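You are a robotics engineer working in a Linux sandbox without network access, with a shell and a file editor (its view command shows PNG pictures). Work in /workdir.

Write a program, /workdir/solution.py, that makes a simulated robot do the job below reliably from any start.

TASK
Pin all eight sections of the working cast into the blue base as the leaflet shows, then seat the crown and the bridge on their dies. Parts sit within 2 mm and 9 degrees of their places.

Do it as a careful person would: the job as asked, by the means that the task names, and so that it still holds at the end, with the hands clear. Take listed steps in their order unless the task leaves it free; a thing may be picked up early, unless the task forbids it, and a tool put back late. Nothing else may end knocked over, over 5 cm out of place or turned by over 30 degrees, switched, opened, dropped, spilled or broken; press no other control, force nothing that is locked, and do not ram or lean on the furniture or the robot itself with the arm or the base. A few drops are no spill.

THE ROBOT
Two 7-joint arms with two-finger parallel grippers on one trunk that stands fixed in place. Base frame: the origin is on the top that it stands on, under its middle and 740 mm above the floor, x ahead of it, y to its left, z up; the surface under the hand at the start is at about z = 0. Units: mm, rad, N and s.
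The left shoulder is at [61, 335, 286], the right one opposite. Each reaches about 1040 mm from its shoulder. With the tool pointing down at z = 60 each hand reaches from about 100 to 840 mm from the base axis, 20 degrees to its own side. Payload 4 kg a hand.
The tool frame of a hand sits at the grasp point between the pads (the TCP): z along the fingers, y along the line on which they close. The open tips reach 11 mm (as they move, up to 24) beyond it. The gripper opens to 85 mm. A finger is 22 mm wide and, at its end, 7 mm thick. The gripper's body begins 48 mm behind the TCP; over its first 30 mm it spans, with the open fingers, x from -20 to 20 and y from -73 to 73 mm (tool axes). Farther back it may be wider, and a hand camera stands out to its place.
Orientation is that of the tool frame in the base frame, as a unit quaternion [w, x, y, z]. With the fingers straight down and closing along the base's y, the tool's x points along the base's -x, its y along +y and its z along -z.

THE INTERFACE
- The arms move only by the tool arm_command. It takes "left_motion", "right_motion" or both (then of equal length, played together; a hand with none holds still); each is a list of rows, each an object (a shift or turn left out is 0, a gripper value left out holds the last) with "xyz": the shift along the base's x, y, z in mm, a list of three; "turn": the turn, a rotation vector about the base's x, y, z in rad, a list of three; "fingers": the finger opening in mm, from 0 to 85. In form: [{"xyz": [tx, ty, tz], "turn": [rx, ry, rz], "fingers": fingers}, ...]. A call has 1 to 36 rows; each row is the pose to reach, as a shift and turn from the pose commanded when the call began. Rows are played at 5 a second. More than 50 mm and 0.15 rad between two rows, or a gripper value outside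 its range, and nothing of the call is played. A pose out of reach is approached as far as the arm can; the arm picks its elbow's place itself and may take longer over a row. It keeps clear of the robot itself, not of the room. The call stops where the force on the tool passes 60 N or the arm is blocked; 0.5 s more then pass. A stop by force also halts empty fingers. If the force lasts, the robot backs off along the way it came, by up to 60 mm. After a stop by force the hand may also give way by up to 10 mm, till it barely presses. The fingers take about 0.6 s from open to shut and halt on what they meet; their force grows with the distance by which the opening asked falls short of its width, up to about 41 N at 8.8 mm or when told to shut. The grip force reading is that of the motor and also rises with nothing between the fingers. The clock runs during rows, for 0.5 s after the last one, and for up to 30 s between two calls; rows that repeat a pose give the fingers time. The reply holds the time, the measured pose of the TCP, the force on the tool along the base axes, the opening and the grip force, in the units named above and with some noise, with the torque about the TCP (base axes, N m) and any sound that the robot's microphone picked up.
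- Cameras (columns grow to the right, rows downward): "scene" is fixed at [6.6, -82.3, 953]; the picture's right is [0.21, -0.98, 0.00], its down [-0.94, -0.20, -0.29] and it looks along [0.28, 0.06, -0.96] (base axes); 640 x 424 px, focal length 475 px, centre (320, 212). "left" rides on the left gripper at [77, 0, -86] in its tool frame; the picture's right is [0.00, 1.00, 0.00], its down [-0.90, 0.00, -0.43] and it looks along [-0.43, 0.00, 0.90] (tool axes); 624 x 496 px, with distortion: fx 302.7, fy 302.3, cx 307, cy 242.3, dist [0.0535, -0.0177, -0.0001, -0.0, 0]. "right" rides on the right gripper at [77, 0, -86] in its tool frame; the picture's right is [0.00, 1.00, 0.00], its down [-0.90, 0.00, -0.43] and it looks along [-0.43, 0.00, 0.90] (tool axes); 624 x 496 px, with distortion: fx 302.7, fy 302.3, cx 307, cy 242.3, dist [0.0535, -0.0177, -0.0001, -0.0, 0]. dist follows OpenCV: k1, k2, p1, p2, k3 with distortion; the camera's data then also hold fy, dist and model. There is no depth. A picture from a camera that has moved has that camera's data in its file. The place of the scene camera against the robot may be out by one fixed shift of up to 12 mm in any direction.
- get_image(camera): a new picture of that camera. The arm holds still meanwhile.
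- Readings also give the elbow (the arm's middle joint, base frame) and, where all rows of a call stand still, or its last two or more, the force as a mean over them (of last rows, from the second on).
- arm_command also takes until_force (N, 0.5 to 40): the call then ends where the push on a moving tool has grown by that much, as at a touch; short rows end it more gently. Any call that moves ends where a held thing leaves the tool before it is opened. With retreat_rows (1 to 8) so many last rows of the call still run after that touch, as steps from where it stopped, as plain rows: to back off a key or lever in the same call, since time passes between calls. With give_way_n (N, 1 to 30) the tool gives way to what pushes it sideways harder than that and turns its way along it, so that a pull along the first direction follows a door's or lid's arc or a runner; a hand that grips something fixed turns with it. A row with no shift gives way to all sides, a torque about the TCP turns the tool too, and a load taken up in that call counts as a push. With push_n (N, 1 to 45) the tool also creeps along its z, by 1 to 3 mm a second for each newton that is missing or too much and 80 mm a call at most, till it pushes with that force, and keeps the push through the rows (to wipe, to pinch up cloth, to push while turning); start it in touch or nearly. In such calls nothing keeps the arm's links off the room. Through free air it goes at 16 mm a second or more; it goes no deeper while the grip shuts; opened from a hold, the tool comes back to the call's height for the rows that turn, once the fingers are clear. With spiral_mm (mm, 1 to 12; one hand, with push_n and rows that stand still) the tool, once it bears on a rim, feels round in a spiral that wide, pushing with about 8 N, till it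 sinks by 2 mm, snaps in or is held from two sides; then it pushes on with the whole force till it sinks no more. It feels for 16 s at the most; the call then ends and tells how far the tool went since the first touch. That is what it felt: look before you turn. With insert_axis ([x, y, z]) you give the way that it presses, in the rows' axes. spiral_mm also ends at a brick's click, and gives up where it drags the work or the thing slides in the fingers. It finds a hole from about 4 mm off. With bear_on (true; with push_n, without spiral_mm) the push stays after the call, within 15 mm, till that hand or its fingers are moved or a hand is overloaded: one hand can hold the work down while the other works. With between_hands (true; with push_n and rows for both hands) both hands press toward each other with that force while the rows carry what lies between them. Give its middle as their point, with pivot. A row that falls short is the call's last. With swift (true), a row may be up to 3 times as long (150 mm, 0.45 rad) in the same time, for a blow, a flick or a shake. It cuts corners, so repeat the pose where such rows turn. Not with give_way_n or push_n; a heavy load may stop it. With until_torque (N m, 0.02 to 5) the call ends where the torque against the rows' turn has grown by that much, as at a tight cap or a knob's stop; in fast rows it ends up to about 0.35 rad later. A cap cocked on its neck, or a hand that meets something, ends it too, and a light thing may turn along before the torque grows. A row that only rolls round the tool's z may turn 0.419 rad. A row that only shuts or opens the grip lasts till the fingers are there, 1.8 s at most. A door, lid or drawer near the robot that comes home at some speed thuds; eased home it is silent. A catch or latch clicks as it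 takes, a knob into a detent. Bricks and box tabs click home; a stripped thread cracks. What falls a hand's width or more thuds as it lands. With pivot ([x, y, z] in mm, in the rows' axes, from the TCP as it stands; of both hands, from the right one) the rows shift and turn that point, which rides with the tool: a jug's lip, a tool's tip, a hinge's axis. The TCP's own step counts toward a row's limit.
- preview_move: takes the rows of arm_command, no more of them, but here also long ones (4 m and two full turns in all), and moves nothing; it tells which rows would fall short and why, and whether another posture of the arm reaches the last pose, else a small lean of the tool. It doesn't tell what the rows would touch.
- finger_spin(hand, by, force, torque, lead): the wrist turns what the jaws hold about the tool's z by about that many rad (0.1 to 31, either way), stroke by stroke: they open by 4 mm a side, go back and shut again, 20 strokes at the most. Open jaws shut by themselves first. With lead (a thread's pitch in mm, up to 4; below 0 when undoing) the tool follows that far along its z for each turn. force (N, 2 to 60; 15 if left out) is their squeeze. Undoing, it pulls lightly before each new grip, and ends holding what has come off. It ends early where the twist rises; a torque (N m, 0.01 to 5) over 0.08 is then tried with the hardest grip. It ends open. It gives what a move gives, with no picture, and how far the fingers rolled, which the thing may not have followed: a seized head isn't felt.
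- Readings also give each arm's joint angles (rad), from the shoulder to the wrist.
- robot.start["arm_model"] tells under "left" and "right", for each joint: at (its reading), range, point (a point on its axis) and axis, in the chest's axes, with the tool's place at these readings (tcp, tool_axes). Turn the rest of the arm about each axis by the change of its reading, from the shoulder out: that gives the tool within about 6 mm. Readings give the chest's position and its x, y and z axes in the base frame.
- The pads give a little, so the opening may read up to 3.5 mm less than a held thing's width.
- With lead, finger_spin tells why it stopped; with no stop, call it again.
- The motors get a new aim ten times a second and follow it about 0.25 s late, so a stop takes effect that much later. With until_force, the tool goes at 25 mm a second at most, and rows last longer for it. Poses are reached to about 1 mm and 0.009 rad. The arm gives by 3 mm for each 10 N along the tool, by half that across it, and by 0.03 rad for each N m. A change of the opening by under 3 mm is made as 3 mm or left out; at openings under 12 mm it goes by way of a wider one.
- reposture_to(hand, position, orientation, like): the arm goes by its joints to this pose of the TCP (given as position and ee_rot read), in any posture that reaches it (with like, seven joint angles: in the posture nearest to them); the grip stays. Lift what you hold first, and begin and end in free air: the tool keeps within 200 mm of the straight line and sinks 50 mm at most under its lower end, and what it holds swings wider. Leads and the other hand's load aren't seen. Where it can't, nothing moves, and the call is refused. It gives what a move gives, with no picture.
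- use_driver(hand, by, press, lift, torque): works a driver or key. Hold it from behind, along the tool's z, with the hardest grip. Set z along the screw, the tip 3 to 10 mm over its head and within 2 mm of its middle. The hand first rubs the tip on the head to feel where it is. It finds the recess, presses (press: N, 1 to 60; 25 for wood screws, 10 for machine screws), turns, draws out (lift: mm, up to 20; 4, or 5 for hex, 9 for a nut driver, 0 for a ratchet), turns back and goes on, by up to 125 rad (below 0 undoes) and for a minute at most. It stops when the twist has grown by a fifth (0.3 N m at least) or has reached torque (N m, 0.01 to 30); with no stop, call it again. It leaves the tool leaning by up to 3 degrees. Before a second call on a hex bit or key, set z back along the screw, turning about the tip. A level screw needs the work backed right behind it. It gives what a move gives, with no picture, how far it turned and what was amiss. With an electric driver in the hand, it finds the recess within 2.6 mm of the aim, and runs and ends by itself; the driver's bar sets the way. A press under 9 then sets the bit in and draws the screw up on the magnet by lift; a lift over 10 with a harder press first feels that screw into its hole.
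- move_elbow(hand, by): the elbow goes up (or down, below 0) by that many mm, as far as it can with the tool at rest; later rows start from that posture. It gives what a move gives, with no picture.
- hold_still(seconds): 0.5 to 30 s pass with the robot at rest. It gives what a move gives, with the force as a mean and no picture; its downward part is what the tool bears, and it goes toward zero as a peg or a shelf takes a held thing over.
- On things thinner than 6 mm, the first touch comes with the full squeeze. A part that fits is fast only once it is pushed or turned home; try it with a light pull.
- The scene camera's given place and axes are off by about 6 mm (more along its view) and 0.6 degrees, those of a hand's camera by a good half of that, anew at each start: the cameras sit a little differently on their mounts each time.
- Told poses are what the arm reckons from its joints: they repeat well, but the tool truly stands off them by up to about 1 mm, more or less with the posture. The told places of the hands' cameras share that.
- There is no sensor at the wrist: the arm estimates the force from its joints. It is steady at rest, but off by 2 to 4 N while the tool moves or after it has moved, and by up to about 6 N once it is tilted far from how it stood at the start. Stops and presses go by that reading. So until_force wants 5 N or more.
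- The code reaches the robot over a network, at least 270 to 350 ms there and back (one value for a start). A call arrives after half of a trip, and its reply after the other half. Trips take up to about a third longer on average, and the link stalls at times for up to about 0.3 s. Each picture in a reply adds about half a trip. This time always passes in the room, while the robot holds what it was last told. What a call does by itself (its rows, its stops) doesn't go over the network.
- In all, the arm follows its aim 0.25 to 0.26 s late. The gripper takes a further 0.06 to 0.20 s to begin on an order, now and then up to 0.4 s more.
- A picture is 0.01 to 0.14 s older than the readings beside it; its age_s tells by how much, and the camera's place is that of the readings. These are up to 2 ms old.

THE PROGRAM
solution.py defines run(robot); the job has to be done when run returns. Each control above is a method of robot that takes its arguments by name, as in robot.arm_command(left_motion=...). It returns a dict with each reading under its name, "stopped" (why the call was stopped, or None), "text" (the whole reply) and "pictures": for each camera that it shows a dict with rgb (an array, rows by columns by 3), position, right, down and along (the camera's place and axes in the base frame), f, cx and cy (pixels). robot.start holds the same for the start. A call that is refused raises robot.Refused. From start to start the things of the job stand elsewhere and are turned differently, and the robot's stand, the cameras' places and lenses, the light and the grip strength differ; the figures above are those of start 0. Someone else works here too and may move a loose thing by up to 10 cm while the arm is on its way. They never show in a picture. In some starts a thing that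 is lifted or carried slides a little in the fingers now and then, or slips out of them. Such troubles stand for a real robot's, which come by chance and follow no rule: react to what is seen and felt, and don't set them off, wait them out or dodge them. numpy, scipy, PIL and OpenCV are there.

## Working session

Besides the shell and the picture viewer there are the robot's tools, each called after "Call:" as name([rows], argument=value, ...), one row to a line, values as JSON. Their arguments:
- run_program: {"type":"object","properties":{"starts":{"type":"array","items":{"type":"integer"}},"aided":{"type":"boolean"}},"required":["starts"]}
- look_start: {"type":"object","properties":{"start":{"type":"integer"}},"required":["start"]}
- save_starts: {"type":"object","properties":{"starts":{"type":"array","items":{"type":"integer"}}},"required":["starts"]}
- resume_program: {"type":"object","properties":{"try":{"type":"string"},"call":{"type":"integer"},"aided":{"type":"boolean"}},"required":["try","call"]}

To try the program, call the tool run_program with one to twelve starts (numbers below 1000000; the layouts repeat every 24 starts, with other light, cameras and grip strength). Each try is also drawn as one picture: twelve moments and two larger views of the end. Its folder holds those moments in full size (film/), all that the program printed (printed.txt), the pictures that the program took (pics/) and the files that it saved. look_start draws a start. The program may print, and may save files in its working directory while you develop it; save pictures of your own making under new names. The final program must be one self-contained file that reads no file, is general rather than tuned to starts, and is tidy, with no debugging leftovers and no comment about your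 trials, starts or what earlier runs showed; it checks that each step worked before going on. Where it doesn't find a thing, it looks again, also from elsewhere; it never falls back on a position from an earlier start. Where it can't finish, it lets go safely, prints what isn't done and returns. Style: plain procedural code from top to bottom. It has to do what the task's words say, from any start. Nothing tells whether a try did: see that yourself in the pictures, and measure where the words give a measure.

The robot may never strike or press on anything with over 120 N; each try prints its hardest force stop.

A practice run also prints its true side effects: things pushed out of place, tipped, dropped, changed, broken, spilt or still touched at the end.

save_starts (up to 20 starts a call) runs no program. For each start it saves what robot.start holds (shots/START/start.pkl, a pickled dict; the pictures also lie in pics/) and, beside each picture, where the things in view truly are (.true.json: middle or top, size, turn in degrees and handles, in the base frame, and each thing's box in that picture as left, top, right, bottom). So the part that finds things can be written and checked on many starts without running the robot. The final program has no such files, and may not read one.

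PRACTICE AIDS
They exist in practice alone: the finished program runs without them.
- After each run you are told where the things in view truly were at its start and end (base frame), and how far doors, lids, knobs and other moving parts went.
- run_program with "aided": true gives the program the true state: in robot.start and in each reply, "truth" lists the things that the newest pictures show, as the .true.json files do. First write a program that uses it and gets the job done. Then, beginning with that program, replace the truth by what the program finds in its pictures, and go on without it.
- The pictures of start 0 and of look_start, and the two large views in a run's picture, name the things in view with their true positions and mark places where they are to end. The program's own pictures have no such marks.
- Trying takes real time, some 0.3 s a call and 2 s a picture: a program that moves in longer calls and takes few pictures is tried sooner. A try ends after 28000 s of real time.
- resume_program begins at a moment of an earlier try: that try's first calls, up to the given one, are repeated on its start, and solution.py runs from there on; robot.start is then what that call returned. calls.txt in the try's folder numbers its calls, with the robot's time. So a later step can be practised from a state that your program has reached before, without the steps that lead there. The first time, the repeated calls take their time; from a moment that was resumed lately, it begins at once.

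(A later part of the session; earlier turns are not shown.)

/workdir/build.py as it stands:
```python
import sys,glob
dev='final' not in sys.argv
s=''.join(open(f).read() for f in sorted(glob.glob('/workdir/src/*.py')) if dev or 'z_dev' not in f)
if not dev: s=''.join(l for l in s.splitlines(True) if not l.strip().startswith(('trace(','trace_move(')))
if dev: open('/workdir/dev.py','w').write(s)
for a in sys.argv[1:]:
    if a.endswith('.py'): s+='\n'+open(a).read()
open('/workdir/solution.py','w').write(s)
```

```bash
cd /workdir && cat src/e_job.py src/z_dev.py exp/slip.py
```

```text
# ---------------------------------------------------------------- the survey

def survey():
    """Finds the base, the leaflet and both holders from high up. Tells whether it did."""
    views = []
    order = HANDS if tool('left')[1, 3] + tool('right')[1, 3] < 0 else HANDS[::-1]
    for x, y in (250, 170), (300, 330), (220, 150):
        for hand in order:
            over = shift(x, y * SIDE[hand], 420)
            if swing_to(hand, over @ DOWN):
                for lean in 0, 0.35:
                    move(hand, [over @ turn(y=lean) @ DOWN])
                    views.append(look(hand))
        if not views:
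            continue
        found = {'base': search(views, base_pattern(), doubt=180), 'leaflet': search(views, leaflet_pattern())}
        holders = {name: search(views, holder_pattern(name)) for name in HOLDERS}
        surer, other = sorted(holders, key=lambda name: -holders[name][0])
        found[surer] = holders[surer]
        found[other] = search(views, holder_pattern(other), avoid=[holders[surer][1]])
        trace('survey', {k: (round(float(s), 2), p[:2, 3].round(), round(np.degrees(yaw_of(p)))) for k, (s, p) in found.items()})
        if min(score for score, _ in found.values()) > 0.4:
            state.place = {name: pose for name, (_, pose) in found.items()}
            state.place['base'] = at_height(state.place['base'], BASE_TOP)
            return True
    return False


def stands(hand, point, count, rise=0):
    """Poses, well apart, from which the hand's camera has a clear view of a point."""
    poses = []
    for back, up in (0, 74), (0, 120), (70, 120), (0, 170), (140, 170):
        for yaw in np.radians(np.arange(0, 360, 30)) if len(poses) <= count else ():
            pose = level(*point[:2], max(point[2] + up + rise, up + 40), yaw) @ shift(x=-back) @ DOWN
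            eye = (pose @ state.mount[hand])[:3, 3]
            blocked = not rise and any(hidden(point[None] + (0, 0, 1), eye, body)[0] for body in supports())
            if not blocked and strain(hand, [pose]) < 0.7:
                poses.append(pose)
    poses.sort(key=lambda pose: solve_arm(hand, pose)[6])
    return [poses[round(n)] for n in np.linspace(0, len(poses) - 1, min(count, len(poses)))]


def views_from(hand, poses):
    views = []
    for pose in poses:
        if travel(hand, shift(z=max(CARRY - pose[2, 3], 0)) @ pose):
            fingers(hand, 85)
            if move(hand, [pose]):
                views.append(look(hand))
    return views


def calibrate(hand):
    """Views the base from all round to learn how the hand's camera sits. Tells whether it worked."""
    for rise in 0, 45, 90:
        if hand not in state.camera_fix:
            poses = stands(hand, state.place['base'][:3, 3], 4, rise)
            result = fit_camera(views_from(hand, [shift(z=110) @ pose for pose in poses[:1]] + poses))
            trace('calibration', hand, result and (result[0], result[1][:3, 3], np.degrees(yaw_of(result[1])), result[2]))
            if result and result[2] < 0.25:
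                state.camera_fix[hand], state.place['base'] = result[:2]
    return hand in state.camera_fix


def views_round(point, rise=0):
    """Pictures of a point from three sides, taken with the busy hand if it can."""
    map_obstacles()
    views = []
    for hand in sorted(HANDS, key=lambda hand: hand != state.busy):
        poses = stands(hand, point, 3, rise)
        if len(views) < 2 and poses and calibrate(hand):
            views += views_from(hand, poses)
            state.busy = hand
    return views


# ---------------------------------------------------------------- choosing a grip

PLAY = 8  # the fingers open by this much more than a part's width
ASIDES = np.arange(-13.5, 13.6, 0.75)


def finger_depths(frame, middle, width):
    """How far along a frame's z open fingers can go before they touch, for each shift along its x."""
    near = state.obstacles.data[state.obstacles.query_ball_point(frame[:3, 3], 60)]
    table = np.c_[frame[:2, 3] + lattice(45, 45, 1.5), np.full(61 ** 2, -0.7)]
    x, y, z = moved(inverse(frame), np.vstack([near, table])).T
    out = np.abs(y - middle) - width / 2
    # The soft pads slide a little way past what they only brush; the fingers' backs slope outward.
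    z = np.where(out > -0.3, z + 3 * np.maximum(1 - out, 0) + 2 * np.maximum(out - PLAY / 2 - 8, 0), np.inf)
    return np.array([z[np.abs(x - aside) < 11.6].min(initial=np.inf) for aside in ASIDES])


def flush(part, grip, width):
    """A grip turned about the part's upright so that both pads lie flat on what is between them, and its width."""
    x, _, z = moved(inverse(grip), part.skin).T
    inside = part.skin[(np.abs(x) < 11) & (z < tip_reach(width))]
    trials = [shift(*inside.mean(0)) @ turn(z=yaw) @ shift(*-inside.mean(0)) @ grip for yaw in SWIVELS]
    grip = min(trials, key=lambda trial: round(np.ptp(moved(inverse(trial), inside)[:, 1]), 1))
    across = moved(inverse(grip), inside)[:, 1]
    return grip @ shift(y=(across.min() + across.max()) / 2), np.ptp(across)


def wobble(part, grip, width):
    """How much narrower a part gets between the pads by twisting a little. The squeeze would make it do so."""
    points = moved(inverse(grip), part.whole)
    points = points[(np.abs(points[:, 0]) < 11) & (points[:, 2] < tip_reach(width))]
    twisted = points @ loft((0.07, 0.07, 1, 0))[:, (0, 2, 1)].T / np.hypot(1, 0.07)
    return np.ptp(points[:, 1]) - np.ptp(twisted, axis=0).min()


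def best_grip(part, frame, on_sides, source, target, may_drop):
    """The best place for the pads when the tool is turned like a frame of the part, or None.

    Pads that don't lie on its broad sides have to reach well past the points that they press.
    Where neighbours stop the fingers, the part is let go above its target and drops home.
    """
    points = moved(inverse(frame), part.skin if on_sides else part.whole)
    middle, width, _ = pinch(points)
    past = 1 + (part.kind == 'cap') if on_sides else 7
    widest = points[np.abs(points[:, 1] - middle) > width / 2 - 0.25]
    deepest = np.minimum(finger_depths(source @ frame, middle, width) - 2, widest[:, 2].max() + past)
    options = []
    for drop in np.linspace(0, part.reach - 2.6, 4 if may_drop else 1):
        depths = finger_depths(shift(z=drop) @ target @ frame, middle, width) - (0 if drop else 1.5)
        for aside, depth in zip(ASIDES, np.minimum(deepest, depths)):
            y, span, area = pinch(points, aside, depth) if on_sides else pinch(points, aside, depth - 1, 9)
            if area > (10 if on_sides else 1) and abs(span - width) < 0.5:
                cost = 12 / np.sqrt(area + 3 * (not on_sides)) + 0.7 * drop / part.reach + 0.015 * abs(aside)
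                options.append(SimpleNamespace(cost=cost, width=span, drop=drop,
                                               grip=frame @ shift(aside, y, depth - tip_reach(span))))
    best = None
    for option in sorted(options, key=lambda option: option.cost)[:60:3]:
        if best is None or option.cost < best.cost:
            if on_sides:
                option.grip, option.width = flush(part, option.grip, option.width)
            option.wobble = max(wobble(part, option.grip, option.width) - 0.2, 0)
            option.cost += 6 * option.wobble
            best = option if best is None or option.cost < best.cost else best
    return best


def grips(part, source, target, may_drop=True, rough=False):
    """Ways to hold a part that suit two poses of it, best first. In a rough grip it may twist."""
    map_obstacles(without=part)
    lines = [(part.middle, 0, 8), (part.middle @ turn(z=np.pi / 2), 1, 8)]
    lines += [(inverse(source) @ level(*centre_of(part, source), yaw), 2, 16) for yaw in np.radians(range(0, 180 * rough, 15))]
    found = []
    for line, extra, step in lines:
        for tilt in np.radians(range(-176, 177, step)):
            frame = line @ turn(y=tilt) @ DOWN
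            leans = np.arccos([-(pose @ frame)[2, 2].clip(-1, 1) for pose in (source, target)])
            grip = best_grip(part, frame, not extra, source, target, may_drop) if leans.max() < 1.25 else None
            if grip and (rough or grip.wobble < 0.1):
                grip.cost += 2 * np.linalg.norm(leans) + extra
                found.append(grip)
    return sorted(found, key=lambda grip: grip.cost)


def plans(holds, source, target, count=4):
    """Ways to carry a part from one pose to another in one of these grips, easiest first."""
    found = []
    for hold in holds:
        if len(found) >= count and hold.cost > min(plan.cost for plan in found):
            break
        for hand in HANDS:
            for grip in hold.grip, hold.grip @ turn(z=np.pi):
                if all(np.isfinite(strain(hand, [pose @ grip])) for pose in (target, source)):
                    cost, path = route(hand, source @ grip, shift(z=hold.drop) @ target @ grip)
                    if path:
                        found.append(SimpleNamespace(cost=hold.cost + cost + 0.6 * (hand != state.busy), hand=hand,
                                                     grip=grip, width=hold.width, drop=hold.drop, path=path))
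    return sorted(found, key=lambda plan: plan.cost)


def effort(holds, source, target):
    return min([plan.cost for plan in plans(holds, source, target, 1)] + [np.inf])

import pickle, traceback, time
np.set_printoptions(precision=2, suppress=True, linewidth=200)
LOG = []; SHOTS = []
def trace(*a):
    LOG.append('%6.1f ' % state.reply['clock'] + ' '.join(str(x) for x in a))
def trace_move(hand, goal):
    r = state.reply; t = tool(hand); why = r['stopped'] or ''
    why = 'TOUCH' if 'as much as was asked' in why else why[:110]
    heard = [l for l in r['text'].split('\n') if 'heard' in l]
    trace('    mv', hand[0], t[:3, 3].round(1), (t - goal)[:3, 3].round(1), 'F', r[hand + '_force'], 'gap', r[hand + '_finger_gap'], r[hand + '_grasp_force'], why, heard or '')
_look = look
def look(hand):
    import sys
    r = state.robot.get_image(camera=hand); v = make_view(hand, r['pictures'][hand])
    SHOTS.append(dict(hand=hand, picture=r['pictures'][hand], reply={k: x for k, x in state.reply.items() if k not in ('pictures', 'truth')}, truth=r.get('truth'), by=sys._getframe(1).f_code.co_name,
                      part=getattr(sys._getframe(1).f_locals.get('part'), 'name', None), held=sys._getframe(1).f_locals.get('held'),
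                      state=pickle.loads(pickle.dumps({k: x for k, x in vars(state).items() if k not in ('robot', 'reply', 'obstacles')}))))
    trace('    pic', len(SHOTS) - 1)
    return v
_run = run
def run(robot):
    t = time.process_time()
    try:
        _run(robot)
    except Exception:
        LOG.append(traceback.format_exc()); print('CRASH', traceback.format_exc()[-400:])
    finally:
        trace('cpu', round(time.process_time() - t))
        open('log.txt', 'w').write('\n'.join(LOG) + '\n')
        pickle.dump(SHOTS, open('shots.pkl', 'wb'))

_fit_in = fit_in; HOOK = SimpleNamespace(part=None, done=set(), rng=None, rows=0)
def fit_in(part):
    if HOOK.rng is None: HOOK.rng = np.random.default_rng(int(abs(state.robot.start['left_position'][0] * 10 + state.robot.start['right_position'][1] * 1000)) + SEED)
    HOOK.part = part if part.name not in HOOK.done and HOOK.rng.random() < SHARE else None
    HOOK.done.add(part.name)
    return _fit_in(part)
_send = send
def send(hand, poses, gap=None, **options):
    import sys
    if HOOK.part and state.loaded and gap is None and not options and len(poses) > 5 and sys._getframe(2).f_code.co_name == 'carry':
        k = HOOK.rng.integers(0, len(poses) - 2)
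        poses = poses[:k + 3]; wide = state.asked[hand] + 12
        rows = [as_row(state.aim[hand], pose, wide if n >= k else None) for n, pose in enumerate(poses)]
        state.reply = state.robot.arm_command(**{hand + '_motion': rows}); state.aim[hand] = poses[-1]
        trace('HOOK', tool(hand)[:3, 3].round())
        HOOK.part = None
        _send(hand, [state.aim[hand]], state.asked[hand])
        return 'slipped'
    return _send(hand, poses, gap, **options)
SEED, SHARE = 0, 0.5
```

```bash
cd /workdir && cat src/f_job.py
```

```text
# ---------------------------------------------------------------- moving one part

def sight(hand, name):
    """Measures where the base or a holder stands; if it doesn't show, looks again from higher up."""
    pose = state.aim[hand]
    if locate(look(hand), name):
        return True
    higher = shift(z=120) @ pose
    shown = in_reach(hand, [higher]) and move(hand, [higher]) and locate(look(hand), name)
    return move(hand, [pose]) and shown


def grasp(part, plan, source):
    """Comes down on a part, looking as it goes, and grips it. Gives its pose in the tool's frame, or None."""
    hand, origin = plan.hand, state.where[part.name]
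    for gap, back in (70, 36), (plan.width + PLAY, 0):
        fingers(hand, gap)
        if origin:
            shown, seen = sight(hand, origin), home(part, origin)
        else:
            seen, share = fit_loose([look(hand)], part, source, (1, 1, 0.6, 0.01, 0.01, 0.02))
            trace('refit', (seen - source)[:3, 3], round(share, 2))
            shown, seen = back == 0 or share > 0.25, seen if share > 0.4 else source
        if not shown or distance(source, seen) > 15:
            return None
        source = seen
        fingers(hand, plan.width + PLAY)
        before = source @ plan.grip @ shift(z=-36)
        move(hand, [at_height(before, state.aim[hand][2, 3] - 5) if back else before @ shift(z=5)])
        if lower(hand, source @ plan.grip @ shift(z=-back), step=5) > 1.5:
            move(hand, [before @ shift(z=-15)], step=15)
            return None
    state.where[part.name], state.last = None, centre_of(part, source)
    fingers(hand, plan.width + 2)
    fingers(hand, plan.width - 3.4)
    state.loaded = True
    if not holding(hand):
        let_go(hand, plan.width)
        return None
    held = inverse(plan.grip)
    held[[0, 2], 3] = (inverse(tool(hand)) @ source)[[0, 2], 3]
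    return held


def let_go(hand, width):
    """Opens the fingers gently and draws them back."""
    state.loaded = False
    fingers(hand, width + 1.5)
    fingers(hand, width + 6)
    move(hand, [state.aim[hand] @ shift(z=-40)], step=15)


def carry(hand, goal):
    """Takes a held part to a pose. Tells whether it got there, still held."""
    for _ in range(3):
        here = state.aim[hand]
        over_it = distance(here, at_height(goal, here[2, 3])) < 3 and angle(here, goal) < 0.15
        path = [goal] if over_it else route(hand, here, goal)[1]
        arrived = bool(path) and move(hand, path)
        if not holding(hand):
            return False
        if arrived:
            return True
    return False


def show_held(part, hand, held, name):
    """Takes a picture of a held part, if the arm allows with the bare middle of the base behind it."""
    pose = state.aim[hand]
    eye, middle = (pose @ state.mount[hand])[:3, 3], centre_of(part, pose @ held)
    behind = eye + (middle - eye) * (eye[2] - BASE_TOP) / (eye[2] - middle[2])
    step = (state.place['base'][:3, 3] - behind) * (1, 1, 0)
    for share in (1, 0.5) if name == 'base' and np.linalg.norm(step) < 90 else ():
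        goal = shift(*share * step) @ pose
        if np.isfinite(strain(hand, [goal])) and in_reach(hand, [goal, pose]):
            move(hand, [goal])
            break
    return look(hand)


def free_step(part, hand, held):
    """The shift that sets a held part down on a bare spot of the base, or None."""
    base, pose = state.place['base'], state.aim[hand]
    points = moved(pose @ held, np.vstack(part.bodies + part.pins))
    feet = points[points[:, 2] < points[:, 2].min() + 1.5]
    tips = moved(pose, box((0, 0, tip_reach(finger_gap(hand))), (22, finger_gap(hand) + 16, 0)))
    standing = KDTree(np.vstack([moved(home(other, 'base'), other.skin)[:, :2] for other in parts_on('base')]
                                + [base[:2, 3] + (200, 0)]))
    holes = KDTree(moved(base, list(HOLES.values()))[:, :2])
    best = 1.5, None
    for spot in lattice(24, 30, 3):
        step = moved(base, (*spot, 0)) - (*feet[:, :2].mean(0), feet[:, 2].min())
        room = min(standing.query((np.vstack([points, tips]) + step)[:, :2])[0].min(),
                   holes.query((feet + step)[:, :2])[0].min() - 3,
                   *[cv2.pointPolygonTest(BASE_RIM, tuple(foot[:2]), True) for foot in moved(inverse(base), feet + step)])
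        if room > best[0]:
            best = room, shift(*step)
    return best[1]


def feel_depth(part, hand, held):
    """Touches the base with a held part to learn how deep it sits, which pictures don't tell well."""
    pose, step = state.aim[hand], free_step(part, hand, held)
    ray = centre_of(part, pose @ held) - (pose @ state.mount[hand])[:3, 3]
    if step is None or ray[2] > -0.5 * np.linalg.norm(ray):
        return held
    over = at_height(step @ pose, pose[2, 3])
    if not in_reach(hand, [over, step @ pose]) or not move(hand, [over]):
        return held
    felt = [lower(hand, shift(z=-5) @ step @ pose, step=1) - 5]
    while len(felt) < 4 and (len(felt) < 2 or abs(felt[-1] - felt[-2]) > 0.7):
        move(hand, [shift(z=5) @ state.aim[hand]])
        felt.append(lower(hand, shift(z=-5) @ step @ pose, step=0.7) - 5)
    trace('felt', np.round(felt, 1))
    move(hand, [over, pose])
    return inverse(pose) @ shift(*-ray * felt[-1] / ray[2]) @ pose @ held if -4 < felt[-1] < 12 else held


def insert(part, hand, held, width, name):
    """Puts a held part into the base or into its holder and lets go. Tells whether it did."""
    beside = [np.sign(other.teeth[0] - part.teeth[0]) for other in parts_on('base')
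              if name == 'base' and np.abs(np.subtract.outer(other.teeth, part.teeth)).min() == 1]
    away = -0.45 * sum(beside)
    for count, aside in enumerate([(away, 0), (away + 0.6, 0), (away - 0.6, 0), (0, 0),
                                   (1.4, 0), (-1.4, 0), (0, 1.3), (0, -1.3)]):
        if not carry(hand, shift(z=44) @ home(part, name) @ inverse(held)):
            return False
        view = show_held(part, hand, held, name)
        if not holding(hand) or abs(finger_gap(hand) - width) > 2:
            return False
        seen = fit_held(view, part, held)
        locate(view, name, [moved(view.tool @ seen, body) for body in part.bodies])
        slid = np.linalg.norm(centre_of(part, seen) - centre_of(part, held))
        if name == 'base' and (slid > 0.9 or count == 2):
            seen = fit_held(view, part, feel_depth(part, hand, seen))
        held = seen
        move(hand, [at_height(home(part, name) @ inverse(held), state.aim[hand][2, 3]),
                    shift(z=30) @ home(part, name) @ inverse(held)])
        view = look(hand)
        if not locate(view, name, [moved(view.tool @ held, body) for body in part.bodies]):
            sight(hand, name)
        goal = home(part, name) @ shift(*aside) @ inverse(held)
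        if distance(goal, at_height(state.aim[hand], goal[2, 3])) > 10:
            continue
        move(hand, [shift(z=part.reach + 16) @ goal])
        left = lower(hand, shift(z=-2) @ goal, step=1) - 2
        trace('LEFT', part.name, np.round(aside, 2), round(left, 1), moved(inverse(goal @ held), (tool(hand) @ held)[:3, 3]))
        if left < part.reach - 1.6 and holding(hand):
            let_go(hand, finger_gap(hand))
            return True
        move(hand, [shift(z=44) @ goal], step=15)
    return False


def check_seat(part, hand, name):
    """Looks whether a part that was just let go is home; in doubt, from several sides."""
    fingers(hand, 70)
    view = look(hand)
    locate(view, name)
    state.last = centre_of(part, home(part, name))
    if sitting([view], part, name) > 0.08 or sitting([view] + views_round(state.last), part, name) > 0:
        state.where[part.name] = name
    else:
        state.misfit = home(part, name)
        trace('NOT SEATED')


def on_table(part, pose):
    """A pose turned like the given one in which a part touches the table with its centre over the origin."""
    lowest = moved(pose, part.whole)[:, 2].min()
    return shift(*-centre_of(part, pose)[:2], -lowest) @ pose


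def set_down(part, hand, held, pose):
    """Lays a held part down in a pose or, if the arm can't get there, on what lies under the hand."""
    goal = pose @ inverse(held)
    if holding(hand) and not carry(hand, shift(z=30) @ goal):
        goal = at_height(state.aim[hand], goal[2, 3])
    state.last = tool(hand)[:3, 3] * (1, 1, 0)
    if holding(hand):
        lower(hand, shift(z=-4) @ goal, step=1.5)
        let_go(hand, finger_gap(hand))
    else:
        state.misses += 1
        trace('LOST', state.last)


def approach(plan, source, onward):
    """Takes a plan's hand over the part, if the robot can go on from there to grip it and along a path."""
    hand, start = plan.hand, source @ plan.grip
    before = start @ shift(z=-36)
    trace('plan', round(plan.cost, 2), plan.hand, plan.grip[:3, 2], plan.grip[:3, 3], round(plan.width, 1), plan.drop)
    over = min((shift(z=z) @ before for z in (64, 48, 32)), key=lambda pose: np.floor(strain(hand, [pose])))
    known = len(state.refused[hand])
    if calibrate(hand) and travel(hand, over, [before, start] + onward, plan.width + PLAY):
        state.busy = hand
        return True
    if len(state.refused[hand]) == known:
        state.refused[hand].append(start)
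    return False


def take(part, holds, source, target):
    """Brings a hand to a part and grips it. Gives the plan followed and the part's pose in the tool's frame, or Nones."""
    for _ in range(6):
        ways = plans(holds, source, target)
        if not ways:
            break
        plan = ways[state.misses // 2 % len(ways)]
        if approach(plan, source, plan.path):
            return plan, grasp(part, plan, source)
    return None, None


def transfer(part, source, name, target=None, holds=None):
    """Takes a part to the base, to its holder or, with no name, to a pose on the table.

    Tells whether there was a way to try. Whatever happens, the hand ends empty.
    """
    origin = state.where[part.name]
    target = home(part, name) if name else target
    plan, held = take(part, holds or grips(part, source, target), source, target)
    if held is None:
        state.misses += plan is not None
        return plan is not None
    hand, lifted = plan.hand, shift(z=16 if source[2, 2] > 0.8 else 4) @ state.aim[plan.hand]
    move(hand, [lifted] if origin else [lifted, lifted @ shift(z=-25)], step=8)
    state.misfit = None
    for goal in (name, origin) if name else ():
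        if goal and holding(hand) and insert(part, hand, held, plan.width, goal):
            check_seat(part, hand, goal)
            return True
    if name and holding(hand):
        # It doesn't fit the way it is held, so it has to be looked at and taken anew.
        state.misfit, target = source, shift(*free_spots()[0]) @ on_table(part, source)
    set_down(part, hand, held, target)
    return True


# ---------------------------------------------------------------- when a part is hard to reach, or has fallen

HARD = 4.3  # a plan that costs more needs a steeply slanting hand or passes close by something
HAUL = 43  # a holder is slid this far, once at the most


def elbow_room(points):
    """How far points on the table lie from the robot's mast and columns, and from the leaflet."""
    feet = np.array([one[:2] for one, _, _ in robot_rods('left')[:1] + robot_rods('left')[2:]])
    radii = np.array([radius for _, _, radius in robot_rods('left')[:1] + robot_rods('left')[2:]])
    x, y, _ = moved(inverse(state.place['leaflet']), points).T
    off_robot = np.linalg.norm(points[:, None, :2] - feet, axis=2) - radii
    return np.minimum(off_robot.min(1), np.maximum(-y, np.abs(x) - 210))


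def trouble(name, pose):
    """How hard it would be to fetch each part of a holder if it stood in this pose."""
    place, state.place[name] = state.place[name], pose
    costs = []
    for part in parts_on(name):
        source, target = home(part, name), home(part, 'base')
        cramp = max(0, 3 - elbow_room(source[None, :3, 3])[0] / 30)
        costs.append(min(effort(grips(part, source, target), source, target), 8) + cramp)
    state.place[name] = place
    return np.array(costs)


def haul(name):
    """Slides a holder a little, by a part that stands in it, to bring its parts into reach. Tells whether it did."""
    if name in state.hauled:
        return False
    others = KDTree(np.vstack([moved(state.place[other], SKIN[other]) for other in SKIN if other != name]))
    place, options = state.place[name], []
    for way in np.radians(range(0, 360, 45)):
        for yaw in 0, 0.25, -0.25:
            pose = shift(HAUL * np.cos(way), HAUL * np.sin(way)) @ place @ turn(z=yaw)
            rim = moved(pose, SKIN[name])
            if min(others.query(rim)[0].min(), elbow_room(rim).min()) > 10:
                options.append((np.sum(trouble(name, pose) ** 2) + 25 * abs(yaw), pose @ inverse(place)))
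    if not options:
        return False
    step = min(options, key=lambda option: option[0])[1]
    for part in sorted(parts_on(name), key=lambda part: -len(part.pins)):
        source = home(part, name)
        for plan in plans(grips(part, source, source, may_drop=False), source, source)[:4]:
            hand, end = plan.hand, step @ source @ plan.grip
            trace('HAUL', name, (step @ place - place)[:2, 3], round(yaw_of(step), 2), part.name)
            if np.isfinite(strain(hand, [end])) and approach(plan, source, [end]):
                gripped = grasp(part, plan, source) is not None
                if gripped:
                    move(hand, [step @ state.aim[hand]], step=4)
                    let_go(hand, finger_gap(hand))
                    state.place[name] = step @ state.place[name]
                    state.hauled.append(name)
                state.where[part.name] = name
                move(hand, [shift(z=50) @ state.aim[hand]])
                return sight(hand, name) and gripped
    return False


def find(part):
    """Searches for a part, first round where it last was. Gives its pose, or None."""
    for middle in [state.last] + [state.place[name][:3, 3] for name in SKIN]:
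        for spot in stray_spots(views_round(middle, rise=170), part, middle) + [centre_of(part, home(part, 'base'))]:
            views = views_round(spot)
            pose = loose_pose(views, part, spot)
            for name in part.holder, 'base':
                seat = home(part, name)
                there = pose is not None and distance(pose, seat) < 1 and angle(pose, seat) < 0.1
                if there or (np.hypot(*(centre_of(part, seat) - spot)[:2]) < 15 and sitting(views, part, name) > 0):
                    state.where[part.name] = name
                    return seat
            if pose is not None:
                state.last = centre_of(part, pose)
                return pose
    return None


def free_spots():
    """A few places on the table with room all round."""
    flat = lattice(160, 460, 20) + (280, 0)
    points = np.c_[flat, np.zeros(len(flat))]
    room = np.minimum(state.obstacles.query(points)[0], elbow_room(points) - 60).clip(max=90)
    score, spots = room - 0.1 * np.linalg.norm(points - state.place['base'][:3, 3], axis=1), []
    while len(spots) < 3:
        spots.append(points[score.argmax()])
        score[np.linalg.norm(points - spots[-1], axis=1) < 120] = -np.inf
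    return spots


def steady_rests(part):
    """The ways in which a part stays lying when it is laid down a little askew, all clearly different."""
    corners, found = hull_of(part, part.bodies), []
    tilts = [turn(0.26 * np.cos(way), 0.26 * np.sin(way)) for way in np.radians(range(0, 360, 30))]
    rises = [(min(-moved(tilt @ pose, corners)[:, 2].min() + (tilt @ pose)[2, 3] for tilt in tilts) - pose[2, 3], pose)
             for pose in rests(part)]
    for rise, pose in sorted(rises, key=lambda item: -item[0]):
        if rise > 0.05 and all(pose[2, :3] @ other[2, :3] < 0.85 for other in found):
            found.append(on_table(part, pose @ inverse(part.centre)))
    return found


def stagings(part, lying, spots):
    """Poses on free spots for a part that lies in a certain way, and how hard it is to stand it up from each."""
    poses = [level(*spot, yaw) @ lying for spot in spots for yaw in np.radians(range(0, 360, 45))]
    costs = np.full(len(poses), np.inf)
    for name in 'base', part.holder:
        target = home(part, name)
        holds = [hold for hold in grips(part, poses[0], target) if any(
            np.isfinite(strain(hand, [target @ hold.grip @ turn(z=flip)])) for hand in HANDS for flip in (0, np.pi))]
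        costs = np.minimum(costs, [effort(holds, pose, target) for pose in poses])
    return poses, costs


def tipped(part, pose):
    """A lying section raised till it nearly stands on its pins. Let go like that, it falls back."""
    axis = np.cross(pose[:3, 2], (0, 0, 1))
    return shift(*centre_of(part, pose)[:2]) @ on_table(part, turn(*1.29 * axis) @ pose)


def relay(part, source):
    """Lays a part on a free spot, turned so that it can be stood up from there, or nearer to that.

    Tells whether there was a way to try.
    """
    ways, spots = steady_rests(part), free_spots()
    staged = [stagings(part, lying, spots) for lying in ways]
    nearest = max(ways, key=lambda lying: lying[2, :3] @ source[2, :3])
    options = [(40, None, None)]
    for lying, (poses, costs) in zip(ways, staged):
        detour = min(later.min() + 12 - 6 * lying[2, :3] @ other[2, :3] for other, (_, later) in zip(ways, staged))
        if part.pins and lying[2, :3] @ source[2, :3] < -0.8:
            poses = [tipped(part, pose) for pose in poses]
        holds = grips(part, source, poses[0], may_drop=False, rough=lying is nearest)
        for cost, pose in sorted(zip(np.minimum(costs, detour), poses), key=lambda item: item[0]) if holds else ():
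            if cost + holds[0].cost < min(total for total, _, _ in options):
                options.append((cost + effort(holds, source, pose), pose, holds))
    for total, pose, holds in sorted(options, key=lambda option: option[0])[:3]:
        trace('RELAY', round(total, 2), pose is not None and (pose[:3, 3].round(), pose[2, :3].round(1)), np.array([min(costs) for _, costs in staged]))
        if total < 40 and transfer(part, source, None, pose, holds):
            return True
    return False


# ---------------------------------------------------------------- the job

def fit_in(part):
    """Brings a part to its seat in the base from wherever it is. Tells whether it ends there."""
    state.misses, state.misfit = 0, None
    for _ in range(12):
        origin = state.where[part.name]
        source = home(part, origin) if origin else find(part)
        origin = state.where[part.name]
        if origin == 'base' or source is None:
            break
        # A part that lies on its side is first stood up in its holder.
        names = ['base'] if origin else ['base', part.holder] if source[2, 2] > 0.8 else [part.holder, 'base']
        if not (any(transfer(part, source, name) for name in names) or (origin and haul(origin)) or relay(part, source)):
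            break
    return state.where[part.name] == 'base'


def begin(robot):
    state.robot, state.reply = robot, robot.start
    state.limits = {hand: np.array(robot.start['arm_model'][hand]['range']) for hand in HANDS}
    state.aim = {hand: tool(hand) for hand in HANDS}
    state.asked = {hand: 85 for hand in HANDS}
    state.mount = {hand: inverse(tool(hand)) @ camera_pose(robot.start['pictures'][hand]) for hand in HANDS}
    state.where = {part.name: part.holder for part in PARTS}
    state.refused = {hand: [] for hand in HANDS}
    state.camera_fix, state.busy, state.loaded, state.hauled = {}, None, False, []


def prepare():
    """Readies the cameras of the hands that will be needed, and brings cramped holders into reach."""
    needed = []
    for part in PARTS:
        source, target = home(part, part.holder), home(part, 'base')
        for plan in plans(grips(part, source, target), source, target)[:1]:
            state.busy = plan.hand
            needed.append(plan.hand)
    map_obstacles()
    for hand in reversed(dict.fromkeys(needed)):
        calibrate(hand)
        state.busy = hand
    for name in HOLDERS:
        if trouble(name, state.place[name]).max() > HARD:
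            haul(name)


def fit_all(parts):
    """Seats parts in turn, looks at the result from several sides, and tries once more with what isn't home."""
    for part in parts:
        trace('=====', part.name)
        fit_in(part)
    trace('=====', 'end')
    views = views_round(state.place['base'][:3, 3])
    for part in parts:
        if state.where[part.name] == 'base':
            state.where[part.name], state.last = None, centre_of(part, home(part, 'base'))
            trace('final', round(sitting(views, part, 'base'), 2))
            if sitting(views, part, 'base') > -0.03:
                state.where[part.name] = 'base'
        fit_in(part)


def run(robot):
    begin(robot)
    if not survey():
        print('Not done: the base, the holders and the leaflet were not all found.')
        return
    prepare()
    fit_all([part for part in PARTS if part.kind != 'cap'])
    pinned = {tooth for part in parts_on('base') for tooth in part.teeth}
    fit_all([part for part in PARTS if part.kind == 'cap' and pinned.issuperset(part.teeth)])
    for hand in HANDS:
        park(hand)
    missing = [part.name for part in PARTS if state.where[part.name] != 'base']
    print('Not seated: ' + ', '.join(missing) if missing else 'All sections, the bridge and the crown are seated.')
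```

```bash
cd /workdir && python build.py && python -c "import dev" && cat summ.py t29.py cs.py
```

```text
import sys,glob,re
N=lambda w:[float(x) for x in re.findall(r'-?\d+\.\d*',w)]
for d in sorted(glob.glob('/workdir/runs/'+sys.argv[1]+'*'),key=lambda d:int(d.split('start')[1])):
    try: L=open(d+'/log.txt').read().split('\n')
    except Exception as e: print(d,e); continue
    out=[]; end=False
    for l in L:
        w=l[7:]
        if w.startswith('====='): out.append(' |'+w[6:9]+':'); end='end' in w
        elif w.startswith('plan'): out.append(w.split()[2][0])
        elif w.startswith('LEFT'): out.append(' '+re.search(r'\] (\S+)',w).group(1))
        elif w.startswith('felt'): out.append(' felt'+w[5:].replace(' ',''))
        elif w.startswith('final'): out.append(' '+w[6:] if float(w[6:])<0.05 else '.')
        elif w.startswith('held'):
            n=N(w)
            if max(abs(n[0]),abs(n[2]))>1.0 or abs(n[4])>4: out.append(f' H({n[0]:.1f},{n[2]:.1f},{n[4]:.0f}°)')
        elif w.startswith('locate'):
            n=N(w)
            if max(n[-2:])<0.46 or max(abs(n[0]),abs(n[1]))>8: out.append(f' LOC({n[0]:.0f},{n[1]:.0f};{max(n[-2:])})')
        elif w.startswith('sitting') and not end:
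            n=N(w)
            if not re.search(r' 1 \[',w): out.append(f' S({n[0]},{max(n[1:])})')
        elif w.startswith('    mv'):
            if 'left the tool' in w: out.append(' SLIP')
            elif 'limit' in w or 'blocked' in w: out.append(' FORCE')
            if 'heard' in w: out.append(' HEARD')
        elif re.match('[A-Z]{3}|refused',w) or 'Error' in l: out.append(' <'+re.sub(r'array|\s+',' ',w if 'Error' not in l else l)[:60]+'>')
    print(d.split('_')[-1][5:],''.join(out),L[-2].split()[0],L[-2].split()[-1])
from cs import *
import dev
def sim(n):
    part,src=load(n); t=time.time(); o=f'{n} {part.name[:9]}'; box={}
    def transfer(part,source,name,target=None,holds=None):
        nonlocal o
        target=home(part,name) if name else target
        w=plans(holds or grips(part,source,target),source,target)
        if not w: return False
        q=w[0]; state.busy=q.hand; ln=[round(np.degrees(np.arccos(-(p@q.grip)[2,2]))) for p in (source,target)]
        o+=f" -> {name or target[2,:3].round(1)} {q.hand[0]}{q.cost:.1f} {ln[0]}/{ln[1]}° y{np.abs(q.grip[:3,1]).round(1)}".replace('. ',' ').replace('0.','.').replace('  ',' '); box['to']=name,target; return True
    dev.transfer=transfer
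    for k in range(4):
        names=['base',part.holder] if src[2,2]>.8 else [part.holder,'base']
        if not (any(transfer(part,src,nm) for nm in names) or relay(part,src)): o+=' STUCK'; break
        if box['to'][0]: break
        src=box['to'][1]
        if src[2,2]>.9 and part.pins:
            ax=np.cross(src[:3,2],(0,0,1)); ax/=np.linalg.norm(ax); src=shift(*centre_of(part,src)[:2])@on_table(part,turn(*-1.29*ax)@src)
    return o+f' {time.time()-t:.0f}s'
if __name__=='__main__':
    import multiprocessing as mp
    for r in mp.Pool(2).imap(sim,[int(a) for a in sys.argv[1:]]): print(r,flush=True)
from off import *
import sys,time
CASES=pickle.load(open('cases.pkl','rb'))
def load(n):
    c=CASES[n]; vars(state).update(pickle.loads(pickle.dumps(c['state']))); state.reply=c['reply']; state.misfit=None; state.refused={h:[] for h in HANDS}; state.misses=0; state.limits=getattr(state,'limits',None) or {h:np.array(state.model[h]['range']) for h in HANDS}
    return BY[c['part']],c['pose']
def pic(n,half=40,k=3):
    c=CASES[n]; S=shots0(c['run']); v=view_of(S[c['pic']-1]); part,pose=load(n); q=project(v,centre_of(part,pose))
    pts,_=outline(v,pose,part.bodies+part.pins,step=3)
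    return overlay(v,[(moved(pose,pts),(255,0,0))],(q[0]-half,q[0]+half,q[1]-half,q[1]+half),k,f"{n} {part.name[:9]}")
if __name__=='__main__':
    tile([pic(int(n),75,2) for n in sys.argv[1:]],5)
```

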